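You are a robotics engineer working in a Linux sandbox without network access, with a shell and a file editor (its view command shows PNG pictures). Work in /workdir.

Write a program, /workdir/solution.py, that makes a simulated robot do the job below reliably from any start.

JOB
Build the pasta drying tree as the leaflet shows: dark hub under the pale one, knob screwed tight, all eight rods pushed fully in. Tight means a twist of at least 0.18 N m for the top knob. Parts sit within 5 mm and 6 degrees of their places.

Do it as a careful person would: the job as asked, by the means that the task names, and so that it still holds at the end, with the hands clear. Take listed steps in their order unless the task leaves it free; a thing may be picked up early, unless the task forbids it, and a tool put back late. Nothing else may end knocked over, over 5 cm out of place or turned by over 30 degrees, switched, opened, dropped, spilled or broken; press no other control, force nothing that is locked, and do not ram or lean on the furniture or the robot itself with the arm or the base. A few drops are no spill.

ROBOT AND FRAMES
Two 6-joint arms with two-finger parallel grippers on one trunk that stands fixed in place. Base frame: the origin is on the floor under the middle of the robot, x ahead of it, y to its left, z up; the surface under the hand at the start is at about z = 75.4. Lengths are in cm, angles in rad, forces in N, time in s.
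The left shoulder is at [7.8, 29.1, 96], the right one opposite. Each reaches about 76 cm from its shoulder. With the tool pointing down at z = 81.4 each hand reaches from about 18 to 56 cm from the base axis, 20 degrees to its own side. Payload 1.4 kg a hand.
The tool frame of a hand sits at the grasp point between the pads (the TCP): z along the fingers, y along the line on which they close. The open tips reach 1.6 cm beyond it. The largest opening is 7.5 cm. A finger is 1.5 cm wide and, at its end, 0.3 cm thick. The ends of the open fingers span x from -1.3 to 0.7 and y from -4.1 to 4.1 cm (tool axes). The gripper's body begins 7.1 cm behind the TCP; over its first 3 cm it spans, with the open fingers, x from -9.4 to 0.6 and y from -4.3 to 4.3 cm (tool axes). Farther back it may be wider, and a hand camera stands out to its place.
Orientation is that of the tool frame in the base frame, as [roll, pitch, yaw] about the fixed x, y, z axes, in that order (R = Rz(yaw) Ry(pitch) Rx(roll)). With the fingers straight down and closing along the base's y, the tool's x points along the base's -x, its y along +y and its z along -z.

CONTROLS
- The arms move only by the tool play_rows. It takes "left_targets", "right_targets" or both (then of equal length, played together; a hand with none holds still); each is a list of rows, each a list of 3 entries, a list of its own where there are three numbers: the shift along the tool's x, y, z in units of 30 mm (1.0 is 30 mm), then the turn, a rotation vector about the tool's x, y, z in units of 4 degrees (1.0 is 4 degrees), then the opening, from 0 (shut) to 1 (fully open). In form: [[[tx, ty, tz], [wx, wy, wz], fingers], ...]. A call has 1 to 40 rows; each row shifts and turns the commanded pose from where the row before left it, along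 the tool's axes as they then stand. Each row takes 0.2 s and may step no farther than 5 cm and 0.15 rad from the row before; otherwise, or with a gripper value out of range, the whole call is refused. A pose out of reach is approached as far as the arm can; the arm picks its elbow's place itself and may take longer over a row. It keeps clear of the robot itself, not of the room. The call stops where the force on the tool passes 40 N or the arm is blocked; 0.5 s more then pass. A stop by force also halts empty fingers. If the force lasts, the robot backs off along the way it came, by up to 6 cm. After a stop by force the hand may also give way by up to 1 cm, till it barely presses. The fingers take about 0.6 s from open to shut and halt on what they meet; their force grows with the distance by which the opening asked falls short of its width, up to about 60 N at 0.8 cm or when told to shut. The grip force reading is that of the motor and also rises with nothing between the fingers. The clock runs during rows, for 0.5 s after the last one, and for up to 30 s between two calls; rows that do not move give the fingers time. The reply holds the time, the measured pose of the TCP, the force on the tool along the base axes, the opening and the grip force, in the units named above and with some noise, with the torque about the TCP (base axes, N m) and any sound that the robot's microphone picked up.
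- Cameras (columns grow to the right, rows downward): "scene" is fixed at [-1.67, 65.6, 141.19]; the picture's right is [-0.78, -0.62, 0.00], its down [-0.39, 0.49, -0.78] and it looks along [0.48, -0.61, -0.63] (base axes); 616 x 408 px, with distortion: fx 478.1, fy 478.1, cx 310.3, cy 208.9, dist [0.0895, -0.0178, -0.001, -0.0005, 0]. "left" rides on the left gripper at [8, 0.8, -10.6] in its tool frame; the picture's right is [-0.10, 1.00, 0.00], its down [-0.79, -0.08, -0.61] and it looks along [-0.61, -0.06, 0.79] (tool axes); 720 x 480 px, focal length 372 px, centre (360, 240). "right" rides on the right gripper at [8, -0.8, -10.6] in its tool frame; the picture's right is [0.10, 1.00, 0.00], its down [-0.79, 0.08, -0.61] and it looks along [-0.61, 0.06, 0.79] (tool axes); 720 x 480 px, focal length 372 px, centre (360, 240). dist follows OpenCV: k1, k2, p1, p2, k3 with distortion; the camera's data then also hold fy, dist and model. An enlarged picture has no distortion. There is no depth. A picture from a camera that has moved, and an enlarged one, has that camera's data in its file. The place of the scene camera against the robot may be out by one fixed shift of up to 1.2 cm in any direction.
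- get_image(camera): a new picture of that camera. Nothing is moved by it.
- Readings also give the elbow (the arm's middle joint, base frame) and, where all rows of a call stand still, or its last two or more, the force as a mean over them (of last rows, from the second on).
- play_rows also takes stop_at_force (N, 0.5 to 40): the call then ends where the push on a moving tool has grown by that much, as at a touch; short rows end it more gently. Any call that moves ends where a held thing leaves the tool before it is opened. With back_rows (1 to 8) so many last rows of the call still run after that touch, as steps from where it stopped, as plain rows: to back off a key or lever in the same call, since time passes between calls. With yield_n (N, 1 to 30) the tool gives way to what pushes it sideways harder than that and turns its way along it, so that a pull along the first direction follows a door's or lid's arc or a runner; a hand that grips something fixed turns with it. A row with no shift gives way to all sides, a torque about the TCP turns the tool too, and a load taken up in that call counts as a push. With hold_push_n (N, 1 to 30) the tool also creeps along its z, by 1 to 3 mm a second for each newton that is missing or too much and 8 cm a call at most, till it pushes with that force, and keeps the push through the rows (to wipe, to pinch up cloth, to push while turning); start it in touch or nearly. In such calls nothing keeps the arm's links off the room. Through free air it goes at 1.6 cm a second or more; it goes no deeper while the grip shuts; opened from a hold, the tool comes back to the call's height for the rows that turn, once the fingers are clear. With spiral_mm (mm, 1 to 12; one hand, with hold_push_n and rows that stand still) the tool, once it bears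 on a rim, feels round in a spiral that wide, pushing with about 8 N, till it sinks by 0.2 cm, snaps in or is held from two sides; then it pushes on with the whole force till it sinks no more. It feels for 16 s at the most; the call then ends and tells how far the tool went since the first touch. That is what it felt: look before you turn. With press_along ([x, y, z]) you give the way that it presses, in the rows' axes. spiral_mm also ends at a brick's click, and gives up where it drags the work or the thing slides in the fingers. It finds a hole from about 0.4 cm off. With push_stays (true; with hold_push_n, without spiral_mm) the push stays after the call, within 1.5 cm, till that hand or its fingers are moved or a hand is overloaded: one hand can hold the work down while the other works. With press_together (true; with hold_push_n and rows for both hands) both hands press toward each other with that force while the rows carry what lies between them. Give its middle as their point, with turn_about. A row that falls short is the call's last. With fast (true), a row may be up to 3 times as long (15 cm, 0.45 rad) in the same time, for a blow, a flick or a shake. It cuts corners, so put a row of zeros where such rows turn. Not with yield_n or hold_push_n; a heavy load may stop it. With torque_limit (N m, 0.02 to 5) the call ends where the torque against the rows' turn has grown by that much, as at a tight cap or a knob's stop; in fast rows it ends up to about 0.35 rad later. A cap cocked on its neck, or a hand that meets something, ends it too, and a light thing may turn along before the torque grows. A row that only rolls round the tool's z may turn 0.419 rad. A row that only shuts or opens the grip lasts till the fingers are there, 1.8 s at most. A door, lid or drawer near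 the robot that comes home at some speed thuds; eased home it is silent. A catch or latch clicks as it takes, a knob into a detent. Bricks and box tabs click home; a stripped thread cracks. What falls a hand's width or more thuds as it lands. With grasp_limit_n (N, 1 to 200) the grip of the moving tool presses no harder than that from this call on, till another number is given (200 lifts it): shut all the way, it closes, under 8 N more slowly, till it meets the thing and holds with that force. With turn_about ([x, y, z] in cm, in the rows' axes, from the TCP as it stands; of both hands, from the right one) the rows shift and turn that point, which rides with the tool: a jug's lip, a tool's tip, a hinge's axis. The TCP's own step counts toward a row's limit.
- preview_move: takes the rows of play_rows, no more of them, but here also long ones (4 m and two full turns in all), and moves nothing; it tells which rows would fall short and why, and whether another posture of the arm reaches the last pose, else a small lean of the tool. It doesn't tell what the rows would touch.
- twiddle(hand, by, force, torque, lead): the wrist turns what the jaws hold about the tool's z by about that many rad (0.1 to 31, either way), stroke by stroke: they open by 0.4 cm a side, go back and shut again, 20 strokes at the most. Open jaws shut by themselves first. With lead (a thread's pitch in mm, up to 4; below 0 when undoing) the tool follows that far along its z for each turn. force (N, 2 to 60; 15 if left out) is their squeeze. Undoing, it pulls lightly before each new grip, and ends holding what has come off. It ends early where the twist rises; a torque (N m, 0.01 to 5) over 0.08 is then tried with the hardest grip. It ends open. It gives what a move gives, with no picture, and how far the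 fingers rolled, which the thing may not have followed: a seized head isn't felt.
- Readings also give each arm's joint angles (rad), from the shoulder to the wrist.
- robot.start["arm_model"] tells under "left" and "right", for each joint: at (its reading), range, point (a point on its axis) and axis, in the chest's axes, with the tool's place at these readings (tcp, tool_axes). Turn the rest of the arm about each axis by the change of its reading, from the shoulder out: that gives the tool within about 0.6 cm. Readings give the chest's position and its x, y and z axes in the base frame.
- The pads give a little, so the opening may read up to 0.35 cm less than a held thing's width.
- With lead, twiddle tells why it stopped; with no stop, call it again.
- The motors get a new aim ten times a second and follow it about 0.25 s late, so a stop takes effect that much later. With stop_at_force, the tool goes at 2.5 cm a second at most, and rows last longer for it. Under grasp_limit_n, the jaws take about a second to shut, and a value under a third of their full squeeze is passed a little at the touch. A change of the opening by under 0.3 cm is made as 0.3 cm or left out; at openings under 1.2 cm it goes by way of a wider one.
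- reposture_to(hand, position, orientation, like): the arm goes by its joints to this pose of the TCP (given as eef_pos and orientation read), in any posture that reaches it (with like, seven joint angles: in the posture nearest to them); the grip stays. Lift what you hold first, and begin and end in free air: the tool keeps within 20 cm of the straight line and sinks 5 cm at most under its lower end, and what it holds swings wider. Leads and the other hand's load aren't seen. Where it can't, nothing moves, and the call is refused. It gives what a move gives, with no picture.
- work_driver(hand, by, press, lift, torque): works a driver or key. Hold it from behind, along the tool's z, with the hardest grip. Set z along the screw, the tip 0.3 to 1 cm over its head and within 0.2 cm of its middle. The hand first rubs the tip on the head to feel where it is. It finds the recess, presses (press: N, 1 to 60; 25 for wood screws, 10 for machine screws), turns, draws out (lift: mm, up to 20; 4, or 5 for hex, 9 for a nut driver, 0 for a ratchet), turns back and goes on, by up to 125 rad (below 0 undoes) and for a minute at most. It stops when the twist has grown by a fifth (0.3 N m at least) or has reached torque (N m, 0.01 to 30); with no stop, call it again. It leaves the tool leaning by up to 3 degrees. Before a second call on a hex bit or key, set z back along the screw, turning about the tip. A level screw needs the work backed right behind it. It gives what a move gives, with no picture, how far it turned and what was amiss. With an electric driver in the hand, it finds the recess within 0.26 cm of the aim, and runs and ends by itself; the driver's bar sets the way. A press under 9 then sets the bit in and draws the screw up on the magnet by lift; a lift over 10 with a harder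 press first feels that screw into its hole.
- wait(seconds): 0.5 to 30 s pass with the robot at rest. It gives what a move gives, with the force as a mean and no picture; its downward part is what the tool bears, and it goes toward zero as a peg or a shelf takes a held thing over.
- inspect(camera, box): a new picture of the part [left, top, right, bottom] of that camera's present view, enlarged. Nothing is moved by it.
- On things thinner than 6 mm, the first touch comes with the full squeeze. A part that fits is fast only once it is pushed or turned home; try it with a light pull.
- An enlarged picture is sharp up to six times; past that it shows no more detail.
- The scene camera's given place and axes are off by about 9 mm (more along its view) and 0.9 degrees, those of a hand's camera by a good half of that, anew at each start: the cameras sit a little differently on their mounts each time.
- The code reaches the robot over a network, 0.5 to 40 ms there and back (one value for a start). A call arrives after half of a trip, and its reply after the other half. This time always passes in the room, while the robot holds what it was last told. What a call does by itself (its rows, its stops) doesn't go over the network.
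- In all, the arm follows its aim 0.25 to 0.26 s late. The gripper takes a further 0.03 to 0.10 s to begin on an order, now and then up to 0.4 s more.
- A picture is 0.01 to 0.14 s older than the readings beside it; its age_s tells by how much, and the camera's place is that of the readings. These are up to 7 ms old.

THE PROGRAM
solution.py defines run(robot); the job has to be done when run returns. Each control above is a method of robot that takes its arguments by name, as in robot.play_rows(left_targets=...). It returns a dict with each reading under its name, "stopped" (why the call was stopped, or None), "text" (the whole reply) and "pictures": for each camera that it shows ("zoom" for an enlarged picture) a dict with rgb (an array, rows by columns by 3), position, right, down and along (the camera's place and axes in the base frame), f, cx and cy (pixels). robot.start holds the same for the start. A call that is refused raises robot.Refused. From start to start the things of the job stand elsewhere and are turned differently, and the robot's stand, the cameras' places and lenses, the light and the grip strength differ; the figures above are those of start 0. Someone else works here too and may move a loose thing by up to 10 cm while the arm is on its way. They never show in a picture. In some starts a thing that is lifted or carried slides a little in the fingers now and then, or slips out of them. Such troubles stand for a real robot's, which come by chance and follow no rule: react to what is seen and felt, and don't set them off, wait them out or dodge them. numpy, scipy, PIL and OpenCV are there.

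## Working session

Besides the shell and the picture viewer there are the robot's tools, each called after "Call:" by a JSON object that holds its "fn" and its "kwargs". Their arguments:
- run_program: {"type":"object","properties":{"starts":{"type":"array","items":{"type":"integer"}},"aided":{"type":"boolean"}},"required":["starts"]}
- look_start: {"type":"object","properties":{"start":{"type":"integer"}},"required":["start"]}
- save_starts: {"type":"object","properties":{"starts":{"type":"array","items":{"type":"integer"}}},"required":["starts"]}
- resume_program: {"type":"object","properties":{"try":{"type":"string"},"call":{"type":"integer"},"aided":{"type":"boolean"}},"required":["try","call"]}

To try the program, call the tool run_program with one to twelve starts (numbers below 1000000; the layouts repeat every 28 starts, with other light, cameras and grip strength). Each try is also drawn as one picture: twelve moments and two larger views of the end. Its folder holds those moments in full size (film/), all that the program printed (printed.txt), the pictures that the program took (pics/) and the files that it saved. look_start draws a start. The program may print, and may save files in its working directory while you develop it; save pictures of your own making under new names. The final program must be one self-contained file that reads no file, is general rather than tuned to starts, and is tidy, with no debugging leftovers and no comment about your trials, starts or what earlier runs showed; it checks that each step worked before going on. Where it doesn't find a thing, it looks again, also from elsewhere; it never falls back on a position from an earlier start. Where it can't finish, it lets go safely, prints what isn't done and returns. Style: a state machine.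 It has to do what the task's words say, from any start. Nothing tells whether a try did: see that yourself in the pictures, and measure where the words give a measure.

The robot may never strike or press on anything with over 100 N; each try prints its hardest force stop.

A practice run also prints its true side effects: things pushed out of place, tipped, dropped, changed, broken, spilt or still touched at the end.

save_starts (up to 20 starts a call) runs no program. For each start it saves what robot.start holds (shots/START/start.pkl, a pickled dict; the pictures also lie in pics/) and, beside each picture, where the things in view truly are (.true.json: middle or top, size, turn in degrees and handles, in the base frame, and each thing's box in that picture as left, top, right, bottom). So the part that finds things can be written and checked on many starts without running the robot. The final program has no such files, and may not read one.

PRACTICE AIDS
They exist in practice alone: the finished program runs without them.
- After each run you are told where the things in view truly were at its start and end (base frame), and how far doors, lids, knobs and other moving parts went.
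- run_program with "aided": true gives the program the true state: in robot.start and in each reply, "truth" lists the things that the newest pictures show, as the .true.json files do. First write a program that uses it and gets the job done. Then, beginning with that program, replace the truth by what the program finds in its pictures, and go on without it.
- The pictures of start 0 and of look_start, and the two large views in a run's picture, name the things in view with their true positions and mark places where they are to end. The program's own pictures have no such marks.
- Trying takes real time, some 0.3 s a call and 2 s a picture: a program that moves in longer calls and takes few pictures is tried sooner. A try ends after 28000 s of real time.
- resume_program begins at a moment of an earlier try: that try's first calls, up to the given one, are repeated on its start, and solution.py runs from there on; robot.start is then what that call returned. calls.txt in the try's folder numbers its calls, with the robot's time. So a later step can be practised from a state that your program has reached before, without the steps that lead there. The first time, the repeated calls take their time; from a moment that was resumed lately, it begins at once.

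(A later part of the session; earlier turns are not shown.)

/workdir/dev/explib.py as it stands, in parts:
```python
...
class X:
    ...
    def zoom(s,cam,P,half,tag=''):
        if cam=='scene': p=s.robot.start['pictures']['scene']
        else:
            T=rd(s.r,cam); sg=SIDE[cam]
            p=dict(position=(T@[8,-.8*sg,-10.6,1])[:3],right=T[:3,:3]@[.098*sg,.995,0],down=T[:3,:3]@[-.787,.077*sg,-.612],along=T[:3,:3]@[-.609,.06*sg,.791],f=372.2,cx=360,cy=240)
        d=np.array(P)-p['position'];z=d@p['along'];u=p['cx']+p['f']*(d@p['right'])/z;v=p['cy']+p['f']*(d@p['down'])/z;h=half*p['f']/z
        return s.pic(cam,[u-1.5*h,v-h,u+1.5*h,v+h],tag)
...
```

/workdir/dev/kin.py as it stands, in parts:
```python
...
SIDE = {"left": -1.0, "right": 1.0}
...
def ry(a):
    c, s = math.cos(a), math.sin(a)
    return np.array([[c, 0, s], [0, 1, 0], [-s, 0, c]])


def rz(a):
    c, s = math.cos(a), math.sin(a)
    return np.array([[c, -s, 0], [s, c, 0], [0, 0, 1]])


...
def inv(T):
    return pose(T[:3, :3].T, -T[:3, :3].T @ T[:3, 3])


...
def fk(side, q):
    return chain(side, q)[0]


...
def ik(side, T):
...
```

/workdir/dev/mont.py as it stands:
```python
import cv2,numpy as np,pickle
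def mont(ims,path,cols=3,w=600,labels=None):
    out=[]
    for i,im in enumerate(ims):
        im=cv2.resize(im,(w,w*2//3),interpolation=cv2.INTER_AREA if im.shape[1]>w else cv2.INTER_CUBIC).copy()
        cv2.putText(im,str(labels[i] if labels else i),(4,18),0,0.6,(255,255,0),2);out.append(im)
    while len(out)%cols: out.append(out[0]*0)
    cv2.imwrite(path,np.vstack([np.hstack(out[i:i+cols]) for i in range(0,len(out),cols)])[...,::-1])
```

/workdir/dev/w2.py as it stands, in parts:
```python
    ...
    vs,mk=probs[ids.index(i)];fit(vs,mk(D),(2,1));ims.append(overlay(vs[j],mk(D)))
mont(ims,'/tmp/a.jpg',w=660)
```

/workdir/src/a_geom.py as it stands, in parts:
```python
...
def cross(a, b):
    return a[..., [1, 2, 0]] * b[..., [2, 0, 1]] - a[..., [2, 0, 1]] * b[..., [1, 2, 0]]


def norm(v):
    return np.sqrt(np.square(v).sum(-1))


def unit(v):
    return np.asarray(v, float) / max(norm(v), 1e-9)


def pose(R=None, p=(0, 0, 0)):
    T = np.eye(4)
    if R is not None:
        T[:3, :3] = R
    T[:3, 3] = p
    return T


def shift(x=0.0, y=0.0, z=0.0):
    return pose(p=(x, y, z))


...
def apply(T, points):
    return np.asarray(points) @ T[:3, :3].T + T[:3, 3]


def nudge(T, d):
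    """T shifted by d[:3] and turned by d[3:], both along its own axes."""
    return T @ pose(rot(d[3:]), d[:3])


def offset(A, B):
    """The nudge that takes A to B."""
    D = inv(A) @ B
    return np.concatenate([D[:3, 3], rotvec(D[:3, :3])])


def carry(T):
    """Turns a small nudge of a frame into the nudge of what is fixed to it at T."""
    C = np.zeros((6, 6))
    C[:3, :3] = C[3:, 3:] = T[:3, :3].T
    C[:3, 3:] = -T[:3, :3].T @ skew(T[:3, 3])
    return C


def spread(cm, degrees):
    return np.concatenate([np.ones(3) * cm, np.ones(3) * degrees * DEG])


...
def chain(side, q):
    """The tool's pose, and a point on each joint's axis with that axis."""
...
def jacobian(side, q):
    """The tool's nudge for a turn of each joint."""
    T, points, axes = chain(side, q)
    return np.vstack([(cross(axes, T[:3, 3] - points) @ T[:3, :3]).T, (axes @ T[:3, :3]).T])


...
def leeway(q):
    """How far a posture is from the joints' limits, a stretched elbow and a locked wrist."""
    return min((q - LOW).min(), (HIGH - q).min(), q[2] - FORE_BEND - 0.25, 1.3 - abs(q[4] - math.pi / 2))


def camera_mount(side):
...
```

```bash
cd /workdir; cat > src/b_shapes.py <<'E'
# ---------------------------------------------------------------- the shapes of things

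EDGE_STEP = 0.04
BOARD_Z, BOARD_THICK = 76.6, 1.2
COLLAR_TOP, SOCKET_DEPTH = 4.7, 2.4
SHOULDER, SPIGOT_TOP, STUD_TOP = 21.5, 27.1, 28.5
HUB_HALF, HUB_THICK, HOLE_DEPTH = 2.8, 2.8, 2.0
ROD_HALF, KNOB_HALF = 8.0, 1.6
STAND = shift(10.0, -32.0)
NOTCHES = [pose(ry(90 * DEG), (-6.0, s * (21.5 + 4.2 * k), 1.5)) for s in (1, -1) for k in range(4)]


def square(half, half_y=None):
    return np.array([[1, 1], [-1, 1], [-1, -1], [1, -1]]) * (half, half_y or half)


def level(outline, z):
    return np.c_[outline, np.full(len(outline), z)]


def box(x0, x1, y0, y1, z0, z1):
    return np.array(list(itertools.product((x0, x1), (y0, y1), (z0, z1))), float)


class Shape:
    """A rigid thing: its sharp edges, its round flanks, the solids that hide them and its bulk."""

    def __init__(self):
        self.points, self.tangents, self.probes = np.zeros((3, 0, 3))
        self.counts, self.corners = np.zeros(0, int), np.zeros((0, 3))
        self.tubes, self.solids, self.blocks = [], [], []

    def add(self, points, tangents, lift):
        self.points = np.vstack([self.points, points])
        self.tangents = np.vstack([self.tangents, tangents])
        self.probes = np.vstack([self.probes, points + lift])
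        self.counts = np.r_[self.counts, np.arange(len(points)) - len(points) // 2]

    def line(self, a, b, lift=(0, 0, 0)):
        length = norm(b - a)
        trim = min(0.12, 0.3 * length)
        s = np.arange(trim, length - trim, EDGE_STEP)[:, None]
        self.add(a + s * unit(b - a), np.tile(unit(b - a), (len(s), 1)), lift)

    def loop(self, corners, lift=(0, 0, 0)):
        for a, b in zip(corners, np.roll(corners, -1, 0)):
            self.line(a, b, lift)

    def circle(self, T, radius, lift=(0, 0, 0)):
        a = np.arange(0, 2 * math.pi, EDGE_STEP / radius)
        ring = np.c_[np.cos(a), np.sin(a), 0 * a]
        self.add(apply(T, radius * ring), cross(UP, ring) @ T[:3, :3].T, lift)

    def solid(self, corners):
        self.corners = np.vstack([self.corners, corners])
        middle = corners.mean(0)
        planes = np.unique(ConvexHull(corners).equations.round(6), axis=0)
        self.solids.append((middle, norm(corners - middle).max(), planes))

    def block(self, middle, half_x, half_y, half_z, radius=0.0):
        self.blocks.append((shift(*middle), (half_x - radius, half_y - radius, half_z, radius)))

    def prism(self, outline, z0, z1, ends=(True, True), radius=0.0):
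        low, high = level(outline, z0), level(outline, z1)
        for a, b in zip(low, high):
            self.line(a, b)
        for ring in itertools.compress((low, high), ends):
            self.loop(ring)
        self.solid(np.vstack([low, high]))
        self.block((*outline.mean(0), (z0 + z1) / 2), *np.ptp(outline, axis=0) / 2, (z1 - z0) / 2, radius)

    def tube(self, z0, z1, r0, r1, ends=(True, True)):
        a = np.arange(20) * math.pi / 10
        ring = np.c_[np.cos(a), np.sin(a)]
        self.tubes.append((z0, z1, r0, r1))
        self.solid(np.vstack([level(r0 * ring, z0), level(r1 * ring, z1)]))
        self.block((0, 0, (z0 + z1) / 2), r0, r0, (z1 - z0) / 2, r0)
        for z, r in itertools.compress(((z0, r0), (z1, r1)), ends):
            self.circle(shift(z=z), r)

    def edges(self, eye, angle):
        """Edge samples about `angle` apart as seen from `eye`: points, tangents and probes."""
        rays = self.points - eye
        seen = norm(cross(self.tangents, rays)) / np.square(rays).sum(1)
        every = 2 ** np.round(np.log2(np.clip(angle / (EDGE_STEP * seen + 1e-9), 1, 512))).astype(int)
        keep = self.counts % every == 0
        out = [(self.points[keep], self.tangents[keep], self.probes[keep])]
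        reach, bearing = math.hypot(eye[0], eye[1]), math.atan2(eye[1], eye[0])
        for z0, z1, r0, r1 in self.tubes:
            c = (r0 + (r1 - r0) * (eye[2] - z0) / (z1 - z0)) / max(reach, 1e-6)
            for sign in (-1, 1) if abs(c) < 0.95 else ():
                a = bearing + sign * math.acos(c)
                low, high = [np.array([r * math.cos(a), r * math.sin(a), z]) for z, r in ((z0, r0), (z1, r1))]
                n = round(math.acos(min(1.0, unit(low - eye) @ unit(high - eye))) / angle)
                p = low + (np.arange(n)[:, None] + 0.5) / max(n, 1) * (high - low)
                out.append((p, np.tile(unit(high - low), (n, 1)), p))
        return [np.vstack(column) for column in zip(*out)]

    def hides(self, eye, points, margin):
        hidden = np.zeros(len(points), bool)
        rays = points - eye
        lengths = np.square(rays).sum(1)
        for middle, radius, planes in self.solids:
            t = np.clip(rays @ (middle - eye) / lengths, 0, 1)
            near = np.flatnonzero(norm(eye - middle + t[:, None] * rays) < radius + 0.3)
            if len(near):
                slope = rays[near] @ planes[:, :3].T
                t = (margin - planes[:, :3] @ eye - planes[:, 3]) / np.where(np.abs(slope) < 1e-9, 1e-9, slope)
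                enter, leave = np.where(slope < 0, t, 0.0).max(1), np.where(slope >= 0, t, 1.0).min(1)
                hidden[near] |= np.maximum(enter, 0.0) < np.minimum(leave, 1.0)
        return hidden


def board_shape():
    shape = Shape()
    shape.prism(square(15.85, 37.92), -BOARD_THICK, 0, (False, True))
    shape.prism(square(2.5) + STAND[:2, 3], 0, 2.97)
    for x, y in itertools.product((-11.5, -0.5), (-27.8, 27.8)):
        shape.prism(square(0.4, 7.8) + (x, y), 0, 1.0, (False, True))
    return shape


def base_shape():
    shape = Shape()
    shape.tube(0, 2.6, 8.8, 8.8)
    shape.tube(2.6, COLLAR_TOP, 2.4, 2.4)
    shape.loop(level(square(1.125), COLLAR_TOP))
    return shape


def post_shape():
    shape = Shape()
    shape.prism(square(0.9), 0, SHOULDER)
    shape.prism(square(0.6), SHOULDER, SPIGOT_TOP - 0.1, (False, True))
    shape.tube(SPIGOT_TOP, STUD_TOP - 0.05, 0.25, 0.25, (False, True))
    return shape


def hub_shape(twist):
    shape = Shape()
    a, b, h = HUB_HALF, HUB_HALF - 0.8, HUB_THICK / 2
    shape.prism(np.array([[a, b], [b, a], [-b, a], [-a, b], [-a, -b], [-b, -a], [b, -a], [a, -b]]), -h, h, radius=1.0)
    for z in (-h, h):
        shape.loop(level(square(0.76), z) @ rz(twist).T)
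    for k in range(4):
        shape.circle(pose(rz(k * 90 * DEG)) @ pose(ry(90 * DEG), (a, 0, 0)), 0.615)
    return shape


def knob_shape():
    shape = Shape()
    shape.tube(-KNOB_HALF, 0.0, 1.6, 1.6)
    shape.tube(0.0, 0.7, 1.55, 1.55, (False, False))
    shape.tube(0.7, 1.5, 1.55, 1.25, (False, True))
    shape.circle(shift(z=-KNOB_HALF), 0.42)
    return shape


def rod_shape():
    shape = Shape()
    shape.tube(0.13 - ROD_HALF, ROD_HALF - 0.13, 0.5, 0.5)
    return shape


FINGER_CUTS = np.array([[-5.5, -9.4, 0.3, 2.6], [-4.9, -6.6, 0.3, 2.4], [-1.04, -3.1, 0.1, 0.75], [1.6, -0.8, 0.0, 0.28]])
FINGER_FRONT = 0.65


@functools.lru_cache(None)
def hand_shape(gap):
    """What the hand hides from its camera. FINGER_CUTS holds z, back edge, inner and outer face."""
    shape = Shape()
    rings = [box(back, FINGER_FRONT, inner + gap / 2, outer + gap / 2, z, z) for z, back, inner, outer in FINGER_CUTS]
    for s, i in itertools.product((1, -1), range(3)):
        shape.solid(np.vstack(rings[i:i + 2]) * (1, s, 1))
    shape.solid(box(-9.4, FINGER_FRONT, -2.6 - gap / 2, 2.6 + gap / 2, -7.2, -5.5))
    shape.solid(box(-9.4, FINGER_FRONT, -4.4, 4.4, -10.1, -7.1))
    return shape


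def open_fingers_shape():
    shape = Shape()
    outline = np.array([[0.65, 0, 1.6], [0.65, 0.276, 1.6], [0.65, 0.743, -1.04], [0.65, 2.35, -4.9]])
    back = np.array([[-0.93, 0, 1.3], [-4.49, 0.227, -2.6]])
    for s, edge in itertools.product((1, -1), (outline, back)):
        edge = (edge + (0, OPENING / 2, 0)) * (1, s, 1)
        for a, b in zip(edge, edge[1:]):
            shape.line(a, b)
    return shape


@functools.lru_cache(None)
def hand_balls(gap):
    """Balls (x, y, z, radius) that fill the gripper, its camera and the wrist, in the tool's frame."""
    balls = []
    for z in (1.35, 0.5, -0.4, -1.4, -2.6, -4.2):
        back, thick = [np.interp(z, FINGER_CUTS[:, 0], FINGER_CUTS[:, k]) for k in (1, 3)]
        r = max(0.2, thick / 2)
        balls += [(x, s * (gap / 2 + r), z, r) for x in np.linspace(back + r, FINGER_FRONT - r, 4) for s in (1, -1)]
    balls += [(x, y, -7.8, 2.2) for x in (-7.4, -4.4, -1.4) for y in (-2.8, 0, 2.8)]
    balls += [(x, y, -6.2, 0.8) for x in (-8.7, 0.0) for y in np.linspace(-1, 1, 5) * max(3.6, 1.8 + gap / 2)]
    balls += [(-4.4, 0, z, 3.0) for z in (-11.5, -14.0, -16.6, -19.0)]
    balls += [(x, 0, -11.8, 0.9) for x in (0.0, 1.7, 3.4, 5.1, 6.8)] + [(8.6, 0.4, -11.4, 1.7), (8.6, -0.4, -11.4, 1.7)]
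    return np.array(balls)


def arm_balls(side, q):
    """Balls that fill the links from the shoulder to the wrist."""
    _, points, axes = chain(side, q)
    t = np.linspace(0, 1, 6)[:, None]
    upper, fore = points[1] + t * (points[2] - points[1]), points[2] + t * (points[3] - points[2])
    motor = points[4] - 6.3 * SIDE[side] * axes[4]
    return level(np.vstack([upper, fore, (points[3] + motor) / 2, motor]), 4.2)


E
cat > src/c_belief.py <<'E'
# ---------------------------------------------------------------- what is believed about where things are


class Belief:
    """One Gaussian over the errors of both arms' readings and of every thing's pose."""

    def __init__(self):
        self.x, self.cov = np.zeros(0), np.zeros((0, 0))

    def enrol(self, sigmas):
        slot = slice(len(self.x), len(self.x) + len(sigmas))
        self.x = np.r_[self.x, np.zeros(len(sigmas))]
        self.cov = block_diag(self.cov, np.diag(np.square(sigmas)))
        return slot

    def fade(self, slot, keep, sigmas):
        """Keeps that share of what is known about the slot and adds fresh doubt."""
        self.x[slot] *= keep
        self.cov[slot] *= keep
        self.cov[:, slot] *= keep
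        self.cov[slot, slot] += np.diag(np.square(sigmas))


class Frame:
    """An uncertain pose that rides on its parent frame."""

    def __init__(self, belief, name, shape=None, colour=None):
        self.belief, self.name, self.shape, self.colour = belief, name, shape, colour
        self.slot = belief.enrol(np.zeros(6))
        self.parent = self.anchor = None

    def put(self, parent, local, cm, degrees):
        self.parent, self.anchor = parent, local
        self.belief.fade(self.slot, 0.0, spread(cm, degrees))

    def loosen(self, cm, degrees):
        self.anchor = self.local
        self.belief.x[self.slot] = 0
        self.belief.fade(self.slot, 1.0, spread(cm, degrees))

    @property
    def known(self):
        return self.anchor is not None

    @property
    def local(self):
        return nudge(self.anchor, self.belief.x[self.slot])

    @property
    def T(self):
        return self.local if self.parent is None else self.parent.T @ self.local

    def slope(self):
        """The frame's nudge for a change of each of the belief's numbers."""
        J = np.zeros((6, len(self.belief.x))) if self.parent is None else carry(self.local) @ self.parent.slope()
        J[:, self.slot] += np.eye(6)
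        return J

    def rides_on(self, other):
        return self is other or (isinstance(self.parent, Frame) and self.parent.rides_on(other)) or self.parent is other


class Hand:
    """The true pose of a hand: the joints' readings, corrected for their errors as the cameras show them."""

    MIDDLE = np.array([0.0, 0.6, 1.5, 0.6, 1.57, 0.0])
    DRIFT = np.array([0.08, 0.08, 0.08, 0.12, 0.12, 0.12]) * DEG
    PLAY = 0.2 * DEG

    def __init__(self, belief, side, q):
        self.belief, self.side, self.q = belief, side, q
        self.gap, self.slack, self.terms = OPENING, np.zeros(6), (None, None)
        zeros, gains = np.array([1.5, 2.5, 3, 3, 3, 4]) * DEG, np.full(6, 0.006)
        sag, play = np.array([0, 0.08, 0.12, 0.4, 0.4, 0.4]) * DEG, np.array([0.15, 0.05, 0.05, 0.05, 0.1, 0.1]) * DEG
        self.joints = belief.enrol(np.r_[zeros, gains, sag, play, self.DRIFT])
        self.ends = belief.enrol(np.r_[spread(0.4, 0.3), spread(0.15, 0.4)])
        self.foot = shift(6.0, -30.0 * SIDE[side], 96.0)

    def turn_to(self, q):
        travel = q - self.q
        self.q, self.slack = q, np.clip(self.slack - travel / self.PLAY, -1, 1)
        keep = math.exp(-norm(travel) / 0.6 - 0.01)
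        self.belief.fade(slice(self.joints.stop - 6, self.joints.stop), keep, self.DRIFT * math.sqrt(1 - keep ** 2))

    def error_terms(self, q):
        T, points, axes = chain(self.side, q)
        weights = ((2, points[2], 1.0), (3, points[3], 0.8), (5, points[4], 0.4), (6, apply(T, (-4.4, 0, -9)), 0.7))
        load = np.zeros(6)
        for joints, place, kg in weights:
            load[:joints] -= 0.098 * kg * cross(axes[:joints], place - points[:joints])[:, 2]
        return np.hstack([np.diag(v) for v in (np.ones(6), q - self.MIDDLE, load, self.slack, np.ones(6))])

    def links(self, q):
        """The true joint angles at these readings, and the errors of the arm's foot and of its tool."""
        ends = self.belief.x[self.ends]
        true = q + self.error_terms(q) @ self.belief.x[self.joints]
        return true, nudge(self.foot, ends[:6]) @ inv(self.foot), nudge(np.eye(4), ends[6:])

    def at(self, q):
        true, foot, tool = self.links(q)
        return foot @ fk(self.side, true) @ tool

    def posture(self, T, room=0.0):
        """The readings at which the hand truly is at T, if it gets there with that much leeway."""
        q = self.q
        for _ in range(3):
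            true, foot, tool = self.links(q)
            wanted = ik(self.side, inv(foot) @ T @ inv(tool))
            if wanted is None or leeway(wanted) < room - 0.15:
                return None
            q = q + wanted - true
        return q if leeway(q) >= room else None

    @property
    def T(self):
        return self.at(self.q)

    @property
    def shape(self):
        return hand_shape(round(self.gap, 1))

    def slope(self):
        J = np.zeros((6, len(self.belief.x)))
        true, foot, tool = self.links(self.q)
        J[:, self.joints] = jacobian(self.side, true) @ self.error_terms(self.q)
        J[:, self.ends] = np.hstack([carry(inv(self.foot) @ fk(self.side, true) @ tool), np.eye(6)])
        return J


E
cat > src/d_vision.py <<'E'
# ---------------------------------------------------------------- fitting the shapes' edges to pictures

SHAPE_DOUBT = spread(0.025, 0.15)
DEPTH_DOUBT = 0.003


def given_pose(picture):
    u, _, v = np.linalg.svd(np.c_[picture["right"], picture["down"], picture["along"]])
    return pose(u @ v, picture["position"])


class View:
    """A picture from a camera that is fixed at `mount` in a frame; `balls` may stand in its way."""

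    def __init__(self, picture, frame, mount, balls=()):
        self.frame, self.mount, self.balls = frame, mount, np.reshape(balls, (-1, 4))
        self.rgb, self.f = picture["rgb"], picture["f"]
        self.centre = np.array([picture["cx"], picture["cy"]]) - 0.5
        self.size = np.array(self.rgb.shape[1::-1])
        if "dist" in picture:
            K = np.array([[self.f, 0, self.centre[0]], [0, self.f, self.centre[1]], [0, 0, 1]])
            self.rgb = cv2.undistort(self.rgb, K, np.array(picture["dist"]))
        mix = np.array([[1, 1, 1], [2.5, 0, -2.5], [-1.5, 3, -1.5]], np.float32) / 3
        self.tone = cv2.GaussianBlur(np.log(self.rgb.astype(np.float32) + 25.0) @ mix.T, (0, 0), 0.8)

    @property
    def T(self):
        return self.frame.T @ self.mount

    def pixels(self, P):
        """Where points in the camera's axes fall in the picture."""
        return self.centre + self.f * P[..., :2] / np.maximum(P[..., 2:], 0.5)

    def shows(self, P):
        uv = self.pixels(P)
        return (P[..., 2] > 1) & (uv > 5).all(-1) & (uv < self.size - 6).all(-1)

    def blocked(self, points, things, own=None):
        """Which of these points (base frame) the things, the camera's own hand or the balls hide."""
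        eye, hidden = self.T[:3, 3], np.zeros(len(points), bool)
        for thing in [self.frame] * (self.frame.shape is not None and self.frame is not own) + list(things):
            into = inv(thing.T)
            margin = 0.12 if thing is self.frame else -0.02
            hidden |= thing.shape.hides(apply(into, eye), apply(into, points), margin)
        rays, centres = points - eye, self.balls[:, :3] - eye
        lengths, along = np.square(rays).sum(1)[:, None], rays @ centres.T
        t = np.clip(along / lengths, 0, 1)
        return hidden | (np.square(centres).sum(1) - 2 * t * along + t * t * lengths < self.balls[:, 3] ** 2).any(1)

    def outline(self, shapes, things, gap=7.0):
        """For each (shape, pose): its edge points in sight (own frame), their pixels and their normals."""
        into, found = inv(self.T), []
        for shape, T in shapes:
            M = into @ T
            points, tangents, probes = shape.edges(inv(M)[:3, 3], gap / self.f)
            keep = self.shows(apply(M, points))
            found.append((M, points[keep], tangents[keep], apply(T, probes[keep])))
        hidden = self.blocked(np.vstack([f[3] for f in found]), things)
        out = []
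        for (M, points, tangents, _), gone in zip(found, np.split(hidden, np.cumsum([len(f[1]) for f in found]))):
            P, t = apply(M, points[~gone]), tangents[~gone] @ M[:3, :3].T
            along = t[:, :2] * P[:, 2:] - P[:, :2] * t[:, 2:]
            out.append((points[~gone], self.pixels(P), along[:, ::-1] * (1, -1) / (norm(along)[:, None] + 1e-9)))
        return out

    def peaks(self, uv, normals, reach):
        """Offsets of the picture's edges across each sample, and a weight for each (zero where there is none)."""
        across, total = np.arange(-reach - 2, reach + 3)[None, :, None] * normals[:, None], 0
        for s in (-3.0, -1.5, 0.0, 1.5, 3.0):
            grid = ((uv + s * normals[:, ::-1] * (1, -1))[:, None] + across).astype(np.float32)
            total = total + cv2.remap(self.tone, grid, None, cv2.INTER_CUBIC, borderMode=cv2.BORDER_REPLICATE)
        g = norm(total[:, 2:] - total[:, :-2]) / 10
        a, b, c = g[:, :-2], g[:, 1:-1], g[:, 2:]
        top = (b >= a) & (b > c)
        where = np.arange(-reach, reach + 1) + top * 0.5 * (a - c) / np.minimum(a - 2 * b + c, -1e-9)
        return where, top * b ** 2 / (b ** 2 + (0.008 + 0.15 * g.max(1, keepdims=True)) ** 2)

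    @functools.cached_property
    def response(self):
        """For twelve directions, how clearly an edge runs across that direction, at half size."""
        small = cv2.resize(self.tone, None, fx=0.5, fy=0.5, interpolation=cv2.INTER_AREA)
        gx, gy = [cv2.Sobel(small, cv2.CV_32F, *d, scale=0.125) for d in ((1, 0), (0, 1))]
        xx, xy, yy = (gx * gx).sum(2), (gx * gy).sum(2), (gy * gy).sum(2)
        maps = []
        for a in np.arange(12) * 15 * DEG:
            across = math.cos(a) ** 2 * xx + math.sin(2 * a) * xy + math.sin(a) ** 2 * yy
            e = np.maximum(3 * across - 2 * (xx + yy), 0) / (xx + yy + 0.02 ** 2)
            maps.append(cv2.GaussianBlur(e, (0, 0), 1.0) - 0.7 * cv2.GaussianBlur(e, (0, 0), 5.0))
        return np.pad(maps, ((0, 0), (1, 1), (1, 1)))

    def match(self, uv, normals, shifts):
        """How well an outline lies on the picture's edges when it is moved by each of the shifts."""
        bins = np.round(np.arctan2(normals[:, 1], normals[:, 0]) / (15 * DEG)).astype(int) % 12
        cells = np.round(uv / 2 + 0.75).astype(int) + np.round(shifts[:, None] / 2).astype(int)
        rows, columns = self.response.shape[1:]
        return self.response[bins, cells[..., 1].clip(0, rows - 1), cells[..., 0].clip(0, columns - 1)].sum(1)

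    def relative(self, thing):
        """The thing's pose in the camera's axes, and its nudge there for a change of the belief."""
        M = inv(self.T) @ thing.T
        return M, thing.slope() - carry(self.mount @ M) @ self.frame.slope()


class Fit:
    """A tentative change of the belief that lays the things' edges on those of a picture."""

    def __init__(self, belief, view, things, others=()):
        self.belief, self.view, self.things, self.others = belief, view, list(things), list(others)
        self.prior = belief.x.copy()
        self.found, self.sought, self.cost, self.gain = {}, {}, 0.0, None

    def share(self, thing):
        return self.found.get(thing, 0.0) / max(self.sought.get(thing, 0), 1)

    def outlines(self, things):
        return self.view.outline([(t.shape, t.T) for t in things], self.things + self.others)

    def evidence(self, thing, samples, blur):
        """Normal equations for the thing's nudge against the camera, no surer than the shapes are."""
        (points, uv, normals, where, weight), view = samples, self.view
        M, A = view.relative(thing)
        P = apply(M, points)
        scale = view.f / P[:, 2:]
        miss = where - ((view.pixels(P) - uv) * normals).sum(1)[:, None]
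        width = np.hypot(blur, 0.02 * scale)
        w = weight * np.exp(-0.5 * (miss / width) ** 2)
        w /= (w.sum(1, keepdims=True) + 0.25) * (1.5 * width) ** 2
        self.found[thing] = (weight * (np.abs(miss) < np.hypot(1.5, 0.04 * scale))).max(1).sum()
        self.sought[thing] = len(points)
        pull = scale * np.c_[normals, -(normals * P[:, :2]).sum(1) / P[:, 2]] @ M[:3, :3]
        middle = points.mean(0)
        J = np.c_[pull, cross(points - middle, pull)]
        H, g = (J * w.sum(1, keepdims=True)).T @ J, J.T @ (w * miss).sum(1)
        depth = DEPTH_DOUBT * np.r_[P.mean(0) @ M[:3, :3], 0, 0, 0]
        soften = np.linalg.inv(np.eye(6) + H @ (np.diag(SHAPE_DOUBT ** 2) + np.outer(depth, depth)))
        return carry(shift(*middle)) @ A, soften @ H, soften @ g

    def refine(self, blurs):
        """Returns the support: edges found, less those missed and the surprise of the change."""
        belief = self.belief
        for blur in blurs:
            self.found, self.sought, self.gain = {}, {}, None
            sets = [(thing, (points, uv, normals, *self.view.peaks(uv, normals, int(2.5 * blur + 3))))
                    for thing, (points, uv, normals) in zip(self.things, self.outlines(self.things)) if len(points) > 3]
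            for _ in range(3 if sets else 0):
                A, H, g = zip(*[self.evidence(thing, samples, blur) for thing, samples in sets])
                A, H, g = np.vstack(A), block_diag(*H), np.concatenate(g)
                spill = belief.cov @ A.T
                weigh = np.linalg.inv(np.eye(len(g)) + H @ A @ spill)
                pull = weigh @ (g + H @ A @ (belief.x - self.prior))
                belief.x = self.prior + spill @ pull
                self.cost, self.gain = pull @ A @ spill @ pull, (spill, weigh @ H)
        return sum(self.found.values()) - 0.25 * sum(self.sought.values()) - 0.5 * self.cost

    def guesses(self, movers, count):
        """Beliefs under which the movers, slid and rolled across the picture, lie well on its edges."""
        belief, view, out = self.belief, self.view, []
        outlines = self.outlines(movers)
        lead, (points, _, _) = max(zip(movers, outlines), key=lambda pair: len(pair[1][0]))
        uv, normals = [np.vstack([o[k] for o in outlines]) for k in (1, 2)]
        if len(points) < 6:
            return out
        uv, normals = uv[::1 + len(uv) // 250], normals[::1 + len(uv) // 250]
        M, A = view.relative(lead)
        A, P = carry(shift(*points.mean(0))) @ A, apply(M, points.mean(0))
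        J = np.vstack([view.f / P[2] * np.c_[np.eye(2), -P[:2] / P[2]] @ M[:3, :3] @ A[:3], unit(P) @ M[:3, :3] @ A[3:]])
        S = J @ belief.cov @ J.T + np.diag([4.0, 4.0, 1e-5])
        reach, pivot = np.minimum(3 * np.sqrt(np.diag(S)), (130, 130, 0.3)), view.pixels(P)
        axes = [np.arange(-(r // 2), r // 2 + 1) * 2 for r in reach[:2]]
        shifts = np.stack(np.meshgrid(*axes), -1).reshape(-1, 2)
        step = 5.0 / norm(uv - pivot).mean()
        for roll in np.arange(-(reach[2] // step), reach[2] // step + 1) * step:
            R = rz(roll)[:2, :2]
            tries = level(shifts, roll)
            score = view.match(pivot + (uv - pivot) @ R.T, normals @ R.T, shifts)
            score = (score - 0.15 * (tries @ np.linalg.inv(S) * tries).sum(1)).reshape(len(axes[1]), -1)
            tops = np.flatnonzero(score >= cv2.dilate(score, np.ones((5, 5))))
            out += [(score.flat[i], tries[i]) for i in tops[np.argsort(-score.flat[tops])[:count]]]
        out.sort(key=lambda guess: -guess[0])
        return [belief.x + belief.cov @ J.T @ np.linalg.solve(S, d) for _, d in out[:count]]

    def search(self, movers, count=3):
        results = []
        for x in [self.belief.x] + self.guesses(movers, count):
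            self.belief.x = x
            results.append((self.refine((6, 3.5, 2)), self.belief.x))
        self.belief.x = max(results, key=lambda result: result[0])[1]
        return self.refine((2, 1.2, 1))

    def undo(self):
        self.belief.x = self.prior.copy()

    def commit(self):
        if self.gain is not None:
            spill, weigh = self.gain
            cov = self.belief.cov - spill @ weigh @ spill.T
            self.belief.cov = (cov + cov.T) / 2


def true_mount(side, picture):
    """Where the camera really sits on the hand, from the outline of the open fingers."""
    belief = Belief()
    camera, fingers = Frame(belief, "camera"), Frame(belief, "fingers", open_fingers_shape())
    camera.put(None, camera_mount(side), 0.5, 0.3)
    fingers.put(None, np.eye(4), 0, 0)
    fit, results = Fit(belief, View(picture, camera, np.eye(4)), [fingers]), []
    for depth in (-0.7, 0.0, 0.7):
        belief.x = fit.prior + depth * (np.arange(12) == 2)
        results.append((fit.search([fingers]), camera.T))
    return max(results, key=lambda result: result[0])[1]


E
cat > dev/lib.py <<'E'
import pickle,json,sys,glob,time,os
os.environ.setdefault('OMP_NUM_THREADS','1');os.environ.setdefault('OPENBLAS_NUM_THREADS','1')
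sys.path.insert(0,'/workdir/dev')
for _f in sorted(glob.glob('/workdir/src/[a-w]_*.py')): exec(compile(open(_f).read(),_f,'exec'),globals())
from mont import mont
np.set_printoptions(precision=2,suppress=True,linewidth=200)
def overlay(fit,scale=1):
    view=fit.view
    im=cv2.resize(view.rgb,None,fx=scale,fy=scale,interpolation=cv2.INTER_CUBIC).copy()
    for _,uv,n in fit.outlines(fit.things):
        if not len(uv): continue
        w,wt=view.peaks(uv,n,3); ok=(wt*(abs(w)<1.5)).max(1)>0.4
        for (u,v),o in zip(uv,ok): cv2.circle(im,(int(((u+.5)*scale-.5)*16),int(((v+.5)*scale-.5)*16)),20,(0,255,0) if o else (255,0,0),-1,cv2.LINE_AA,4)
    return im
def dg(d): return np.r_[d[:3],d[3:]/DEG]
E
cat > dev/t1.py <<'E'
from lib import *
run=sys.argv[1];bx,by=map(float,sys.argv[2:4])
L=pickle.load(open(f'/workdir/runs/{run}/log.pkl','rb'))['log']
t=time.time();M={'left':true_mount('left',L[0]),'right':true_mount('right',L[1])};print([dg(offset(camera_mount(s),M[s])) for s in M],time.time()-t)
B=Belief();H={s:Hand(B,s,L[0]['q'][s]) for s in SIDE}
def mk(n,sh,par,T,a,b): f=Frame(B,n,sh);f.put(par,T,a,b);return f
board=mk('board',board_shape(),None,shift(bx-1,by,76.6),(1,1,.3),(.01,.01,1))
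th=[board,mk('base',base_shape(),board,shift(1),(.2,.2,.01),(.01,.01,1)),mk('post',post_shape(),board,STAND,.05,.3),mk('dark',hub_shape(0),board,shift(10,23,1.4),(.2,.2,.01),(.01,.01,1)),mk('pale',hub_shape(45*DEG),board,shift(10,32.5,1.4),(.2,.2,.01),(.01,.01,1))]+[mk('rod',rod_shape(),board,N,(.01,.03,.2),.1) for N in NOTCHES]
ims=[]
for i,p in enumerate(L):
    s=p['cam']
    if s=='scene' or p['tag']=='grip': continue
    q=ik(s,given_pose(p)@inv(camera_mount(s)));dq=(q-p['q'][s])/DEG;H[s].turn_to(q)
    t=time.time();v=View(p,H[s],M[s]);f=Fit(B,v,th);T0=H[s].T;Tb=board.T;f.search(th);f.commit()
    d=offset(inv(Tb)@T0,inv(board.T)@H[s].T)
    print(i,s,p['tag'],'share %.2f n %d cost %.1f'%(sum(f.found.values())/sum(f.sought.values()),sum(f.sought.values()),f.cost),dg(d),'t %.2f'%(time.time()-t), abs(dq).max().round(2))
    ims.append(overlay(f))
for s in H:
    x=B.x[H[s].joints].reshape(5,6);sd=np.sqrt(np.diag(B.cov))[H[s].joints].reshape(5,6);print(s);print(np.c_[x,sd]/DEG);print(dg(B.x[H[s].ends][:6]),dg(B.x[H[s].ends][6:]))
for f in th: print(f.name,dg(B.x[f.slot]))
mont(ims[:20],'/tmp/a.jpg',cols=5,w=400)
E
cd dev; python3 t1.py 006_start18 43 3
```

```text
[array([-0.41, -0.04,  0.84, -0.06, -0.06, -0.08]), array([-0.3 ,  0.02, -1.11,  0.04, -0.08, -0.16])] 0.18991684913635254
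0 left start share 0.89 n 628 cost 3.4 [-0.24  0.76  0.06 -1.07  3.07  4.53] t 1.11 0.52
1 right start share 0.87 n 674 cost 2.2 [ 0.85 -0.1  -0.31 -1.51  0.12  0.16] t 1.03 0.38
2 left hubs share 0.85 n 312 cost 6.6 [ 0.31 -0.43 -0.29  0.19  0.42 -0.08] t 0.34 0.45
3 left hubs share 0.89 n 301 cost 3.1 [-0.3   0.1   0.19 -0.08  0.08  0.02] t 0.20 0.3
4 left dark share 0.90 n 314 cost 2.8 [ 0.03  0.3   0.11 -0.   -0.04 -0.23] t 0.13 0.8
5 left darkz share 0.93 n 337 cost 0.6 [ 0.02  0.   -0.    0.02 -0.08  0.02] t 0.14 0.86
6 left pale share 0.89 n 317 cost 1.8 [ 0.02 -0.09  0.04  0.2   0.04  0.02] t 0.13 0.63
7 left palez share 0.88 n 436 cost 6.1 [-0.02  0.04 -0.02 -0.02 -0.04  0.01] t 0.14 0.6
8 left pale share 0.86 n 416 cost 5.3 [-0.03  0.04  0.03 -0.32  0.28 -0.11] t 0.22 0.49
9 left palez share 0.93 n 514 cost 0.5 [-0.02 -0.    0.01 -0.    0.01  0.04] t 0.15 0.5
10 left rods share 0.90 n 589 cost 12.2 [-0.26 -0.06 -0.07  0.23 -0.77  0.03] t 0.24 0.49
11 left rods share 0.90 n 521 cost 1.4 [-0.05  0.02  0.03  0.05 -0.02 -0.05] t 0.24 0.35
12 left rods share 0.89 n 551 cost 4.2 [ 0.01 -0.03  0.1   0.04 -0.13  0.12] t 0.25 0.41
13 left base share 0.89 n 423 cost 5.3 [ 0.05  0.03  0.1  -0.06  0.11  0.32] t 0.34 0.6
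14 left basez share 0.88 n 223 cost 0.2 [ 0.01  0.   -0.01 -0.   -0.02  0.01] t 0.15 0.66
15 left base share 0.93 n 382 cost 3.3 [ 0.13 -0.06  0.03  0.03  0.3   0.21] t 0.20 0.27
16 left basez share 0.95 n 332 cost 0.6 [ 0.01 -0.   -0.02 -0.    0.05 -0.01] t 0.12 0.29
17 left base share 0.93 n 381 cost 2.0 [ 0.1   0.09 -0.03 -0.13  0.04 -0.07] t 0.21 0.37
18 left basez share 0.95 n 339 cost 0.2 [ 0.01  0.   -0.01 -0.01  0.01  0.  ] t 0.11 0.37
19 left base share 0.92 n 276 cost 5.0 [-0.   -0.15  0.03  0.17 -0.14  0.13] t 0.13 0.27
20 left basez share 0.95 n 380 cost 0.3 [ 0.01 -0.01  0.   -0.02 -0.02  0.01] t 0.13 0.29
21 right post share 0.91 n 249 cost 6.5 [ 0.68 -0.52 -0.31  0.29 -0.41 -0.08] t 0.31 0.25
22 right postz share 0.94 n 332 cost 1.2 [-0.01 -0.05  0.02 -0.15  0.02 -0.02] t 0.12 0.26
23 right knob share 0.85 n 307 cost 8.7 [ 0.05 -0.26 -0.01  0.16  0.58  0.38] t 0.27 0.33
24 right knobz share 0.83 n 370 cost 7.7 [-0.01 -0.    0.06 -0.18  0.08 -0.03] t 0.18 0.33
25 right top share 0.90 n 62 cost 1.3 [-0.17  0.05 -0.12 -0.21 -0.2   0.13] t 0.08 0.28
26 right topz share 0.95 n 165 cost 3.1 [-0.04 -0.01 -0.08 -0.01 -0.04  0.07] t 0.09 0.28
27 right top share 0.95 n 101 cost 2.7 [-0.06 -0.23 -0.05  0.37 -0.01 -0.17] t 0.09 0.43
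28 right topz share 0.95 n 173 cost 0.9 [-0.01 -0.03  0.01 -0.14 -0.02 -0.02] t 0.09 0.43
29 right top share 0.91 n 211 cost 2.5 [ 0.03  0.1  -0.09 -0.26 -0.04 -0.13] t 0.11 0.31
30 right topz share 0.93 n 188 cost 0.5 [ 0.01 -0.01  0.01 -0.   -0.    0.01] t 0.10 0.29
31 right rods share 0.89 n 493 cost 6.0 [-0.27  0.05  0.03 -0.13 -0.57 -0.04] t 0.22 0.34
left
[[-1.6  -0.26  0.18  3.55 -0.28 -5.02  0.52  0.51  0.61  0.39  0.13  0.4 ]
 [ 0.06 -0.   -0.21 -0.28 -0.38 -0.29  0.15  0.29  0.17  0.22  0.27  0.11]
 [ 0.    0.01  0.07  0.77  0.25  0.    0.    0.04  0.11  0.27  0.38  0.4 ]
 [ 0.17  0.01  0.01  0.03  0.07  0.1   0.03  0.03  0.04  0.04  0.05  0.05]
 [ 0.09  0.05 -0.02 -0.12 -0.02 -0.03  0.06  0.06  0.07  0.09  0.1   0.1 ]]
[ 0.44 -0.23 -0.36 -0.08 -0.39  0.06] [-0.04  0.01 -0.02  0.26 -0.07  0.05]
right
[[ 0.44  0.04 -0.1  -0.68 -1.77  0.1   0.54  0.57  0.62  0.38  0.25  0.43]
 [ 0.23  0.05 -0.3  -0.31 -0.3  -0.13  0.24  0.29  0.24  0.24  0.24  0.25]
 [ 0.    0.01  0.01  0.52  0.13 -0.    0.    0.06  0.1   0.3   0.38  0.4 ]
 [ 0.19 -0.01 -0.04  0.06  0.07  0.05  0.05  0.05  0.04  0.04  0.07  0.09]
 [ 0.    0.   -0.04 -0.14 -0.03  0.01  0.07  0.07  0.07  0.11  0.1   0.1 ]]
[-0.37  0.08  0.17 -0.18 -0.27  0.03] [ 0.02 -0.1  -0.26  0.01 -0.37  0.05]
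board [-0.58  0.96  0.11  0.    0.    1.05]
base [ 0.04  0.02  0.   -0.   -0.    0.15]
post [ 0.    0.    0.01  0.04  0.1  -0.62]
dark [ 0.03  0.03 -0.    0.    0.    0.11]
pale [ 0.02  0.02  0.    0.   -0.   -0.  ]
rod [ 0.    0.01  0.04 -0.01 -0.   -0.  ]
rod [ 0.    0.01  0.03 -0.01 -0.01 -0.  ]
rod [ 0.   -0.    0.03 -0.03  0.01 -0.  ]
rod [-0.   -0.01  0.02 -0.02 -0.01 -0.  ]
rod [ 0.   -0.03  0.02  0.03  0.05  0.  ]
rod [-0.   -0.02  0.01  0.02  0.03  0.  ]
rod [ 0.   -0.02  0.01  0.01  0.02  0.  ]
rod [ 0.   -0.01 -0.    0.    0.01  0.  ]
```

```bash
cd /workdir/dev; ls ../src; cat > /tmp/t.py <<'E'
import sys;sys.path.insert(0,'/workdir/dev')
from lib import *
np.set_printoptions(precision=3)
L=pickle.load(open(f'/workdir/runs/006_start18/log.pkl','rb'))['log']
for p in L[:32]:
    s=p['cam']
    if p['zoom'] is None:
        print(s,dg(offset(fk(s,p['q'][s])@camera_mount(s),given_pose(p))),(ik(s,given_pose(p)@inv(camera_mount(s)))-p['q'][s])/DEG)
for s in SIDE:
    D=[]
    for n in range(28):
        st=pickle.load(open(f'/workdir/shots/{n}/start.pkl','rb'))
        T=pose(Rotation.from_euler('xyz',st[s+'_orientation']).as_matrix(),st[s+'_eef_pos']);q=np.delete(st[s+'_joint angles'],2)
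        D.append(np.r_[dg(offset(T@camera_mount(s),given_pose(st['pictures'][s]))),dg(offset(fk(s,q),T))])
    print(s,np.mean(D,0),np.std(D,0))
E
python3 /tmp/t.py
```

```text
a_geom.py
b_shapes.py
c_belief.py
d_vision.py
left [ 0.008  0.137  0.024 -0.042 -0.048  0.07 ] [-0.061  0.285 -0.519  0.197  0.018 -0.146]
right [ 0.109 -0.072  0.19   0.048  0.004 -0.041] [ 0.107  0.204  0.224 -0.377 -0.01   0.072]
left [0.003 0.096 0.043 0.023 0.006 0.044] [ 0.023  0.243 -0.447  0.224  0.037 -0.008]
left [ 0.036  0.111  0.04  -0.027 -0.04   0.037] [-0.025  0.051 -0.302  0.225 -0.024 -0.075]
left [ 0.053  0.149  0.03   0.079 -0.012  0.115] [-0.03   0.343 -0.804  0.539  0.056 -0.126]
left [ 0.097  0.119  0.017 -0.013  0.088 -0.03 ] [-0.104  0.242 -0.629  0.366  0.03  -0.025]
left [ 0.123  0.143  0.028 -0.067 -0.029  0.198] [ 0.015  0.13  -0.488  0.236  0.03  -0.134]
left [ 0.042  0.132 -0.028 -0.053  0.013  0.11 ] [-0.012  0.182 -0.494  0.251  0.073 -0.091]
left [ 0.011  0.128  0.024 -0.041  0.072  0.003] [-0.122  0.15  -0.346  0.19   0.072 -0.08 ]
left [ 0.137  0.075  0.011  0.018 -0.051  0.012] [-0.02   0.292 -0.414  0.163 -0.003 -0.067]
left [ 0.108  0.135 -0.02   0.043  0.006  0.065] [-0.12   0.23  -0.596  0.405  0.025 -0.165]
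left [ 0.107  0.094  0.047 -0.056 -0.053  0.045] [-0.133  0.059 -0.275  0.158 -0.083 -0.185]
left [ 0.082  0.043 -0.058  0.036 -0.099 -0.052] [-0.106  0.102 -0.315  0.373 -0.075 -0.173]
left [ 0.059  0.137  0.051 -0.036 -0.014  0.052] [-0.129 -0.002 -0.266  0.205 -0.014 -0.182]
right [ 0.128 -0.017  0.139 -0.117  0.056 -0.029] [ 0.226  0.177 -0.036 -0.253  0.045  0.154]
right [ 0.127 -0.049  0.164 -0.1    0.017 -0.038] [ 0.233  0.326 -0.166 -0.257  0.137  0.148]
right [ 0.098 -0.013  0.065 -0.051 -0.034 -0.016] [ 0.266  0.161 -0.058 -0.149  0.283  0.095]
right [ 0.118  0.007  0.16  -0.039  0.016 -0.059] [ 0.43  -0.01  -0.009 -0.205  0.371  0.258]
right [ 0.075 -0.063  0.073 -0.07  -0.068  0.051] [-0.027  0.173  0.063 -0.307  0.047  0.019]
right [ 0.072 -0.076  0.129 -0.015  0.024  0.039] [ 0.101  0.031  0.289 -0.339 -0.059  0.116]
left [ 0.017  0.061 -0.03  -0.009 -0.016  0.006 -0.002 -0.006 -0.001  0.017 -0.003  0.021] [0.064 0.076 0.08  0.067 0.053 0.054 0.021 0.017 0.018 0.045 0.05  0.058]
right [ 0.016 -0.035  0.043 -0.008 -0.003  0.002  0.009 -0.006  0.004 -0.005  0.012 -0.003] [0.098 0.061 0.059 0.058 0.054 0.072 0.017 0.024 0.02  0.04  0.057 0.067]
```

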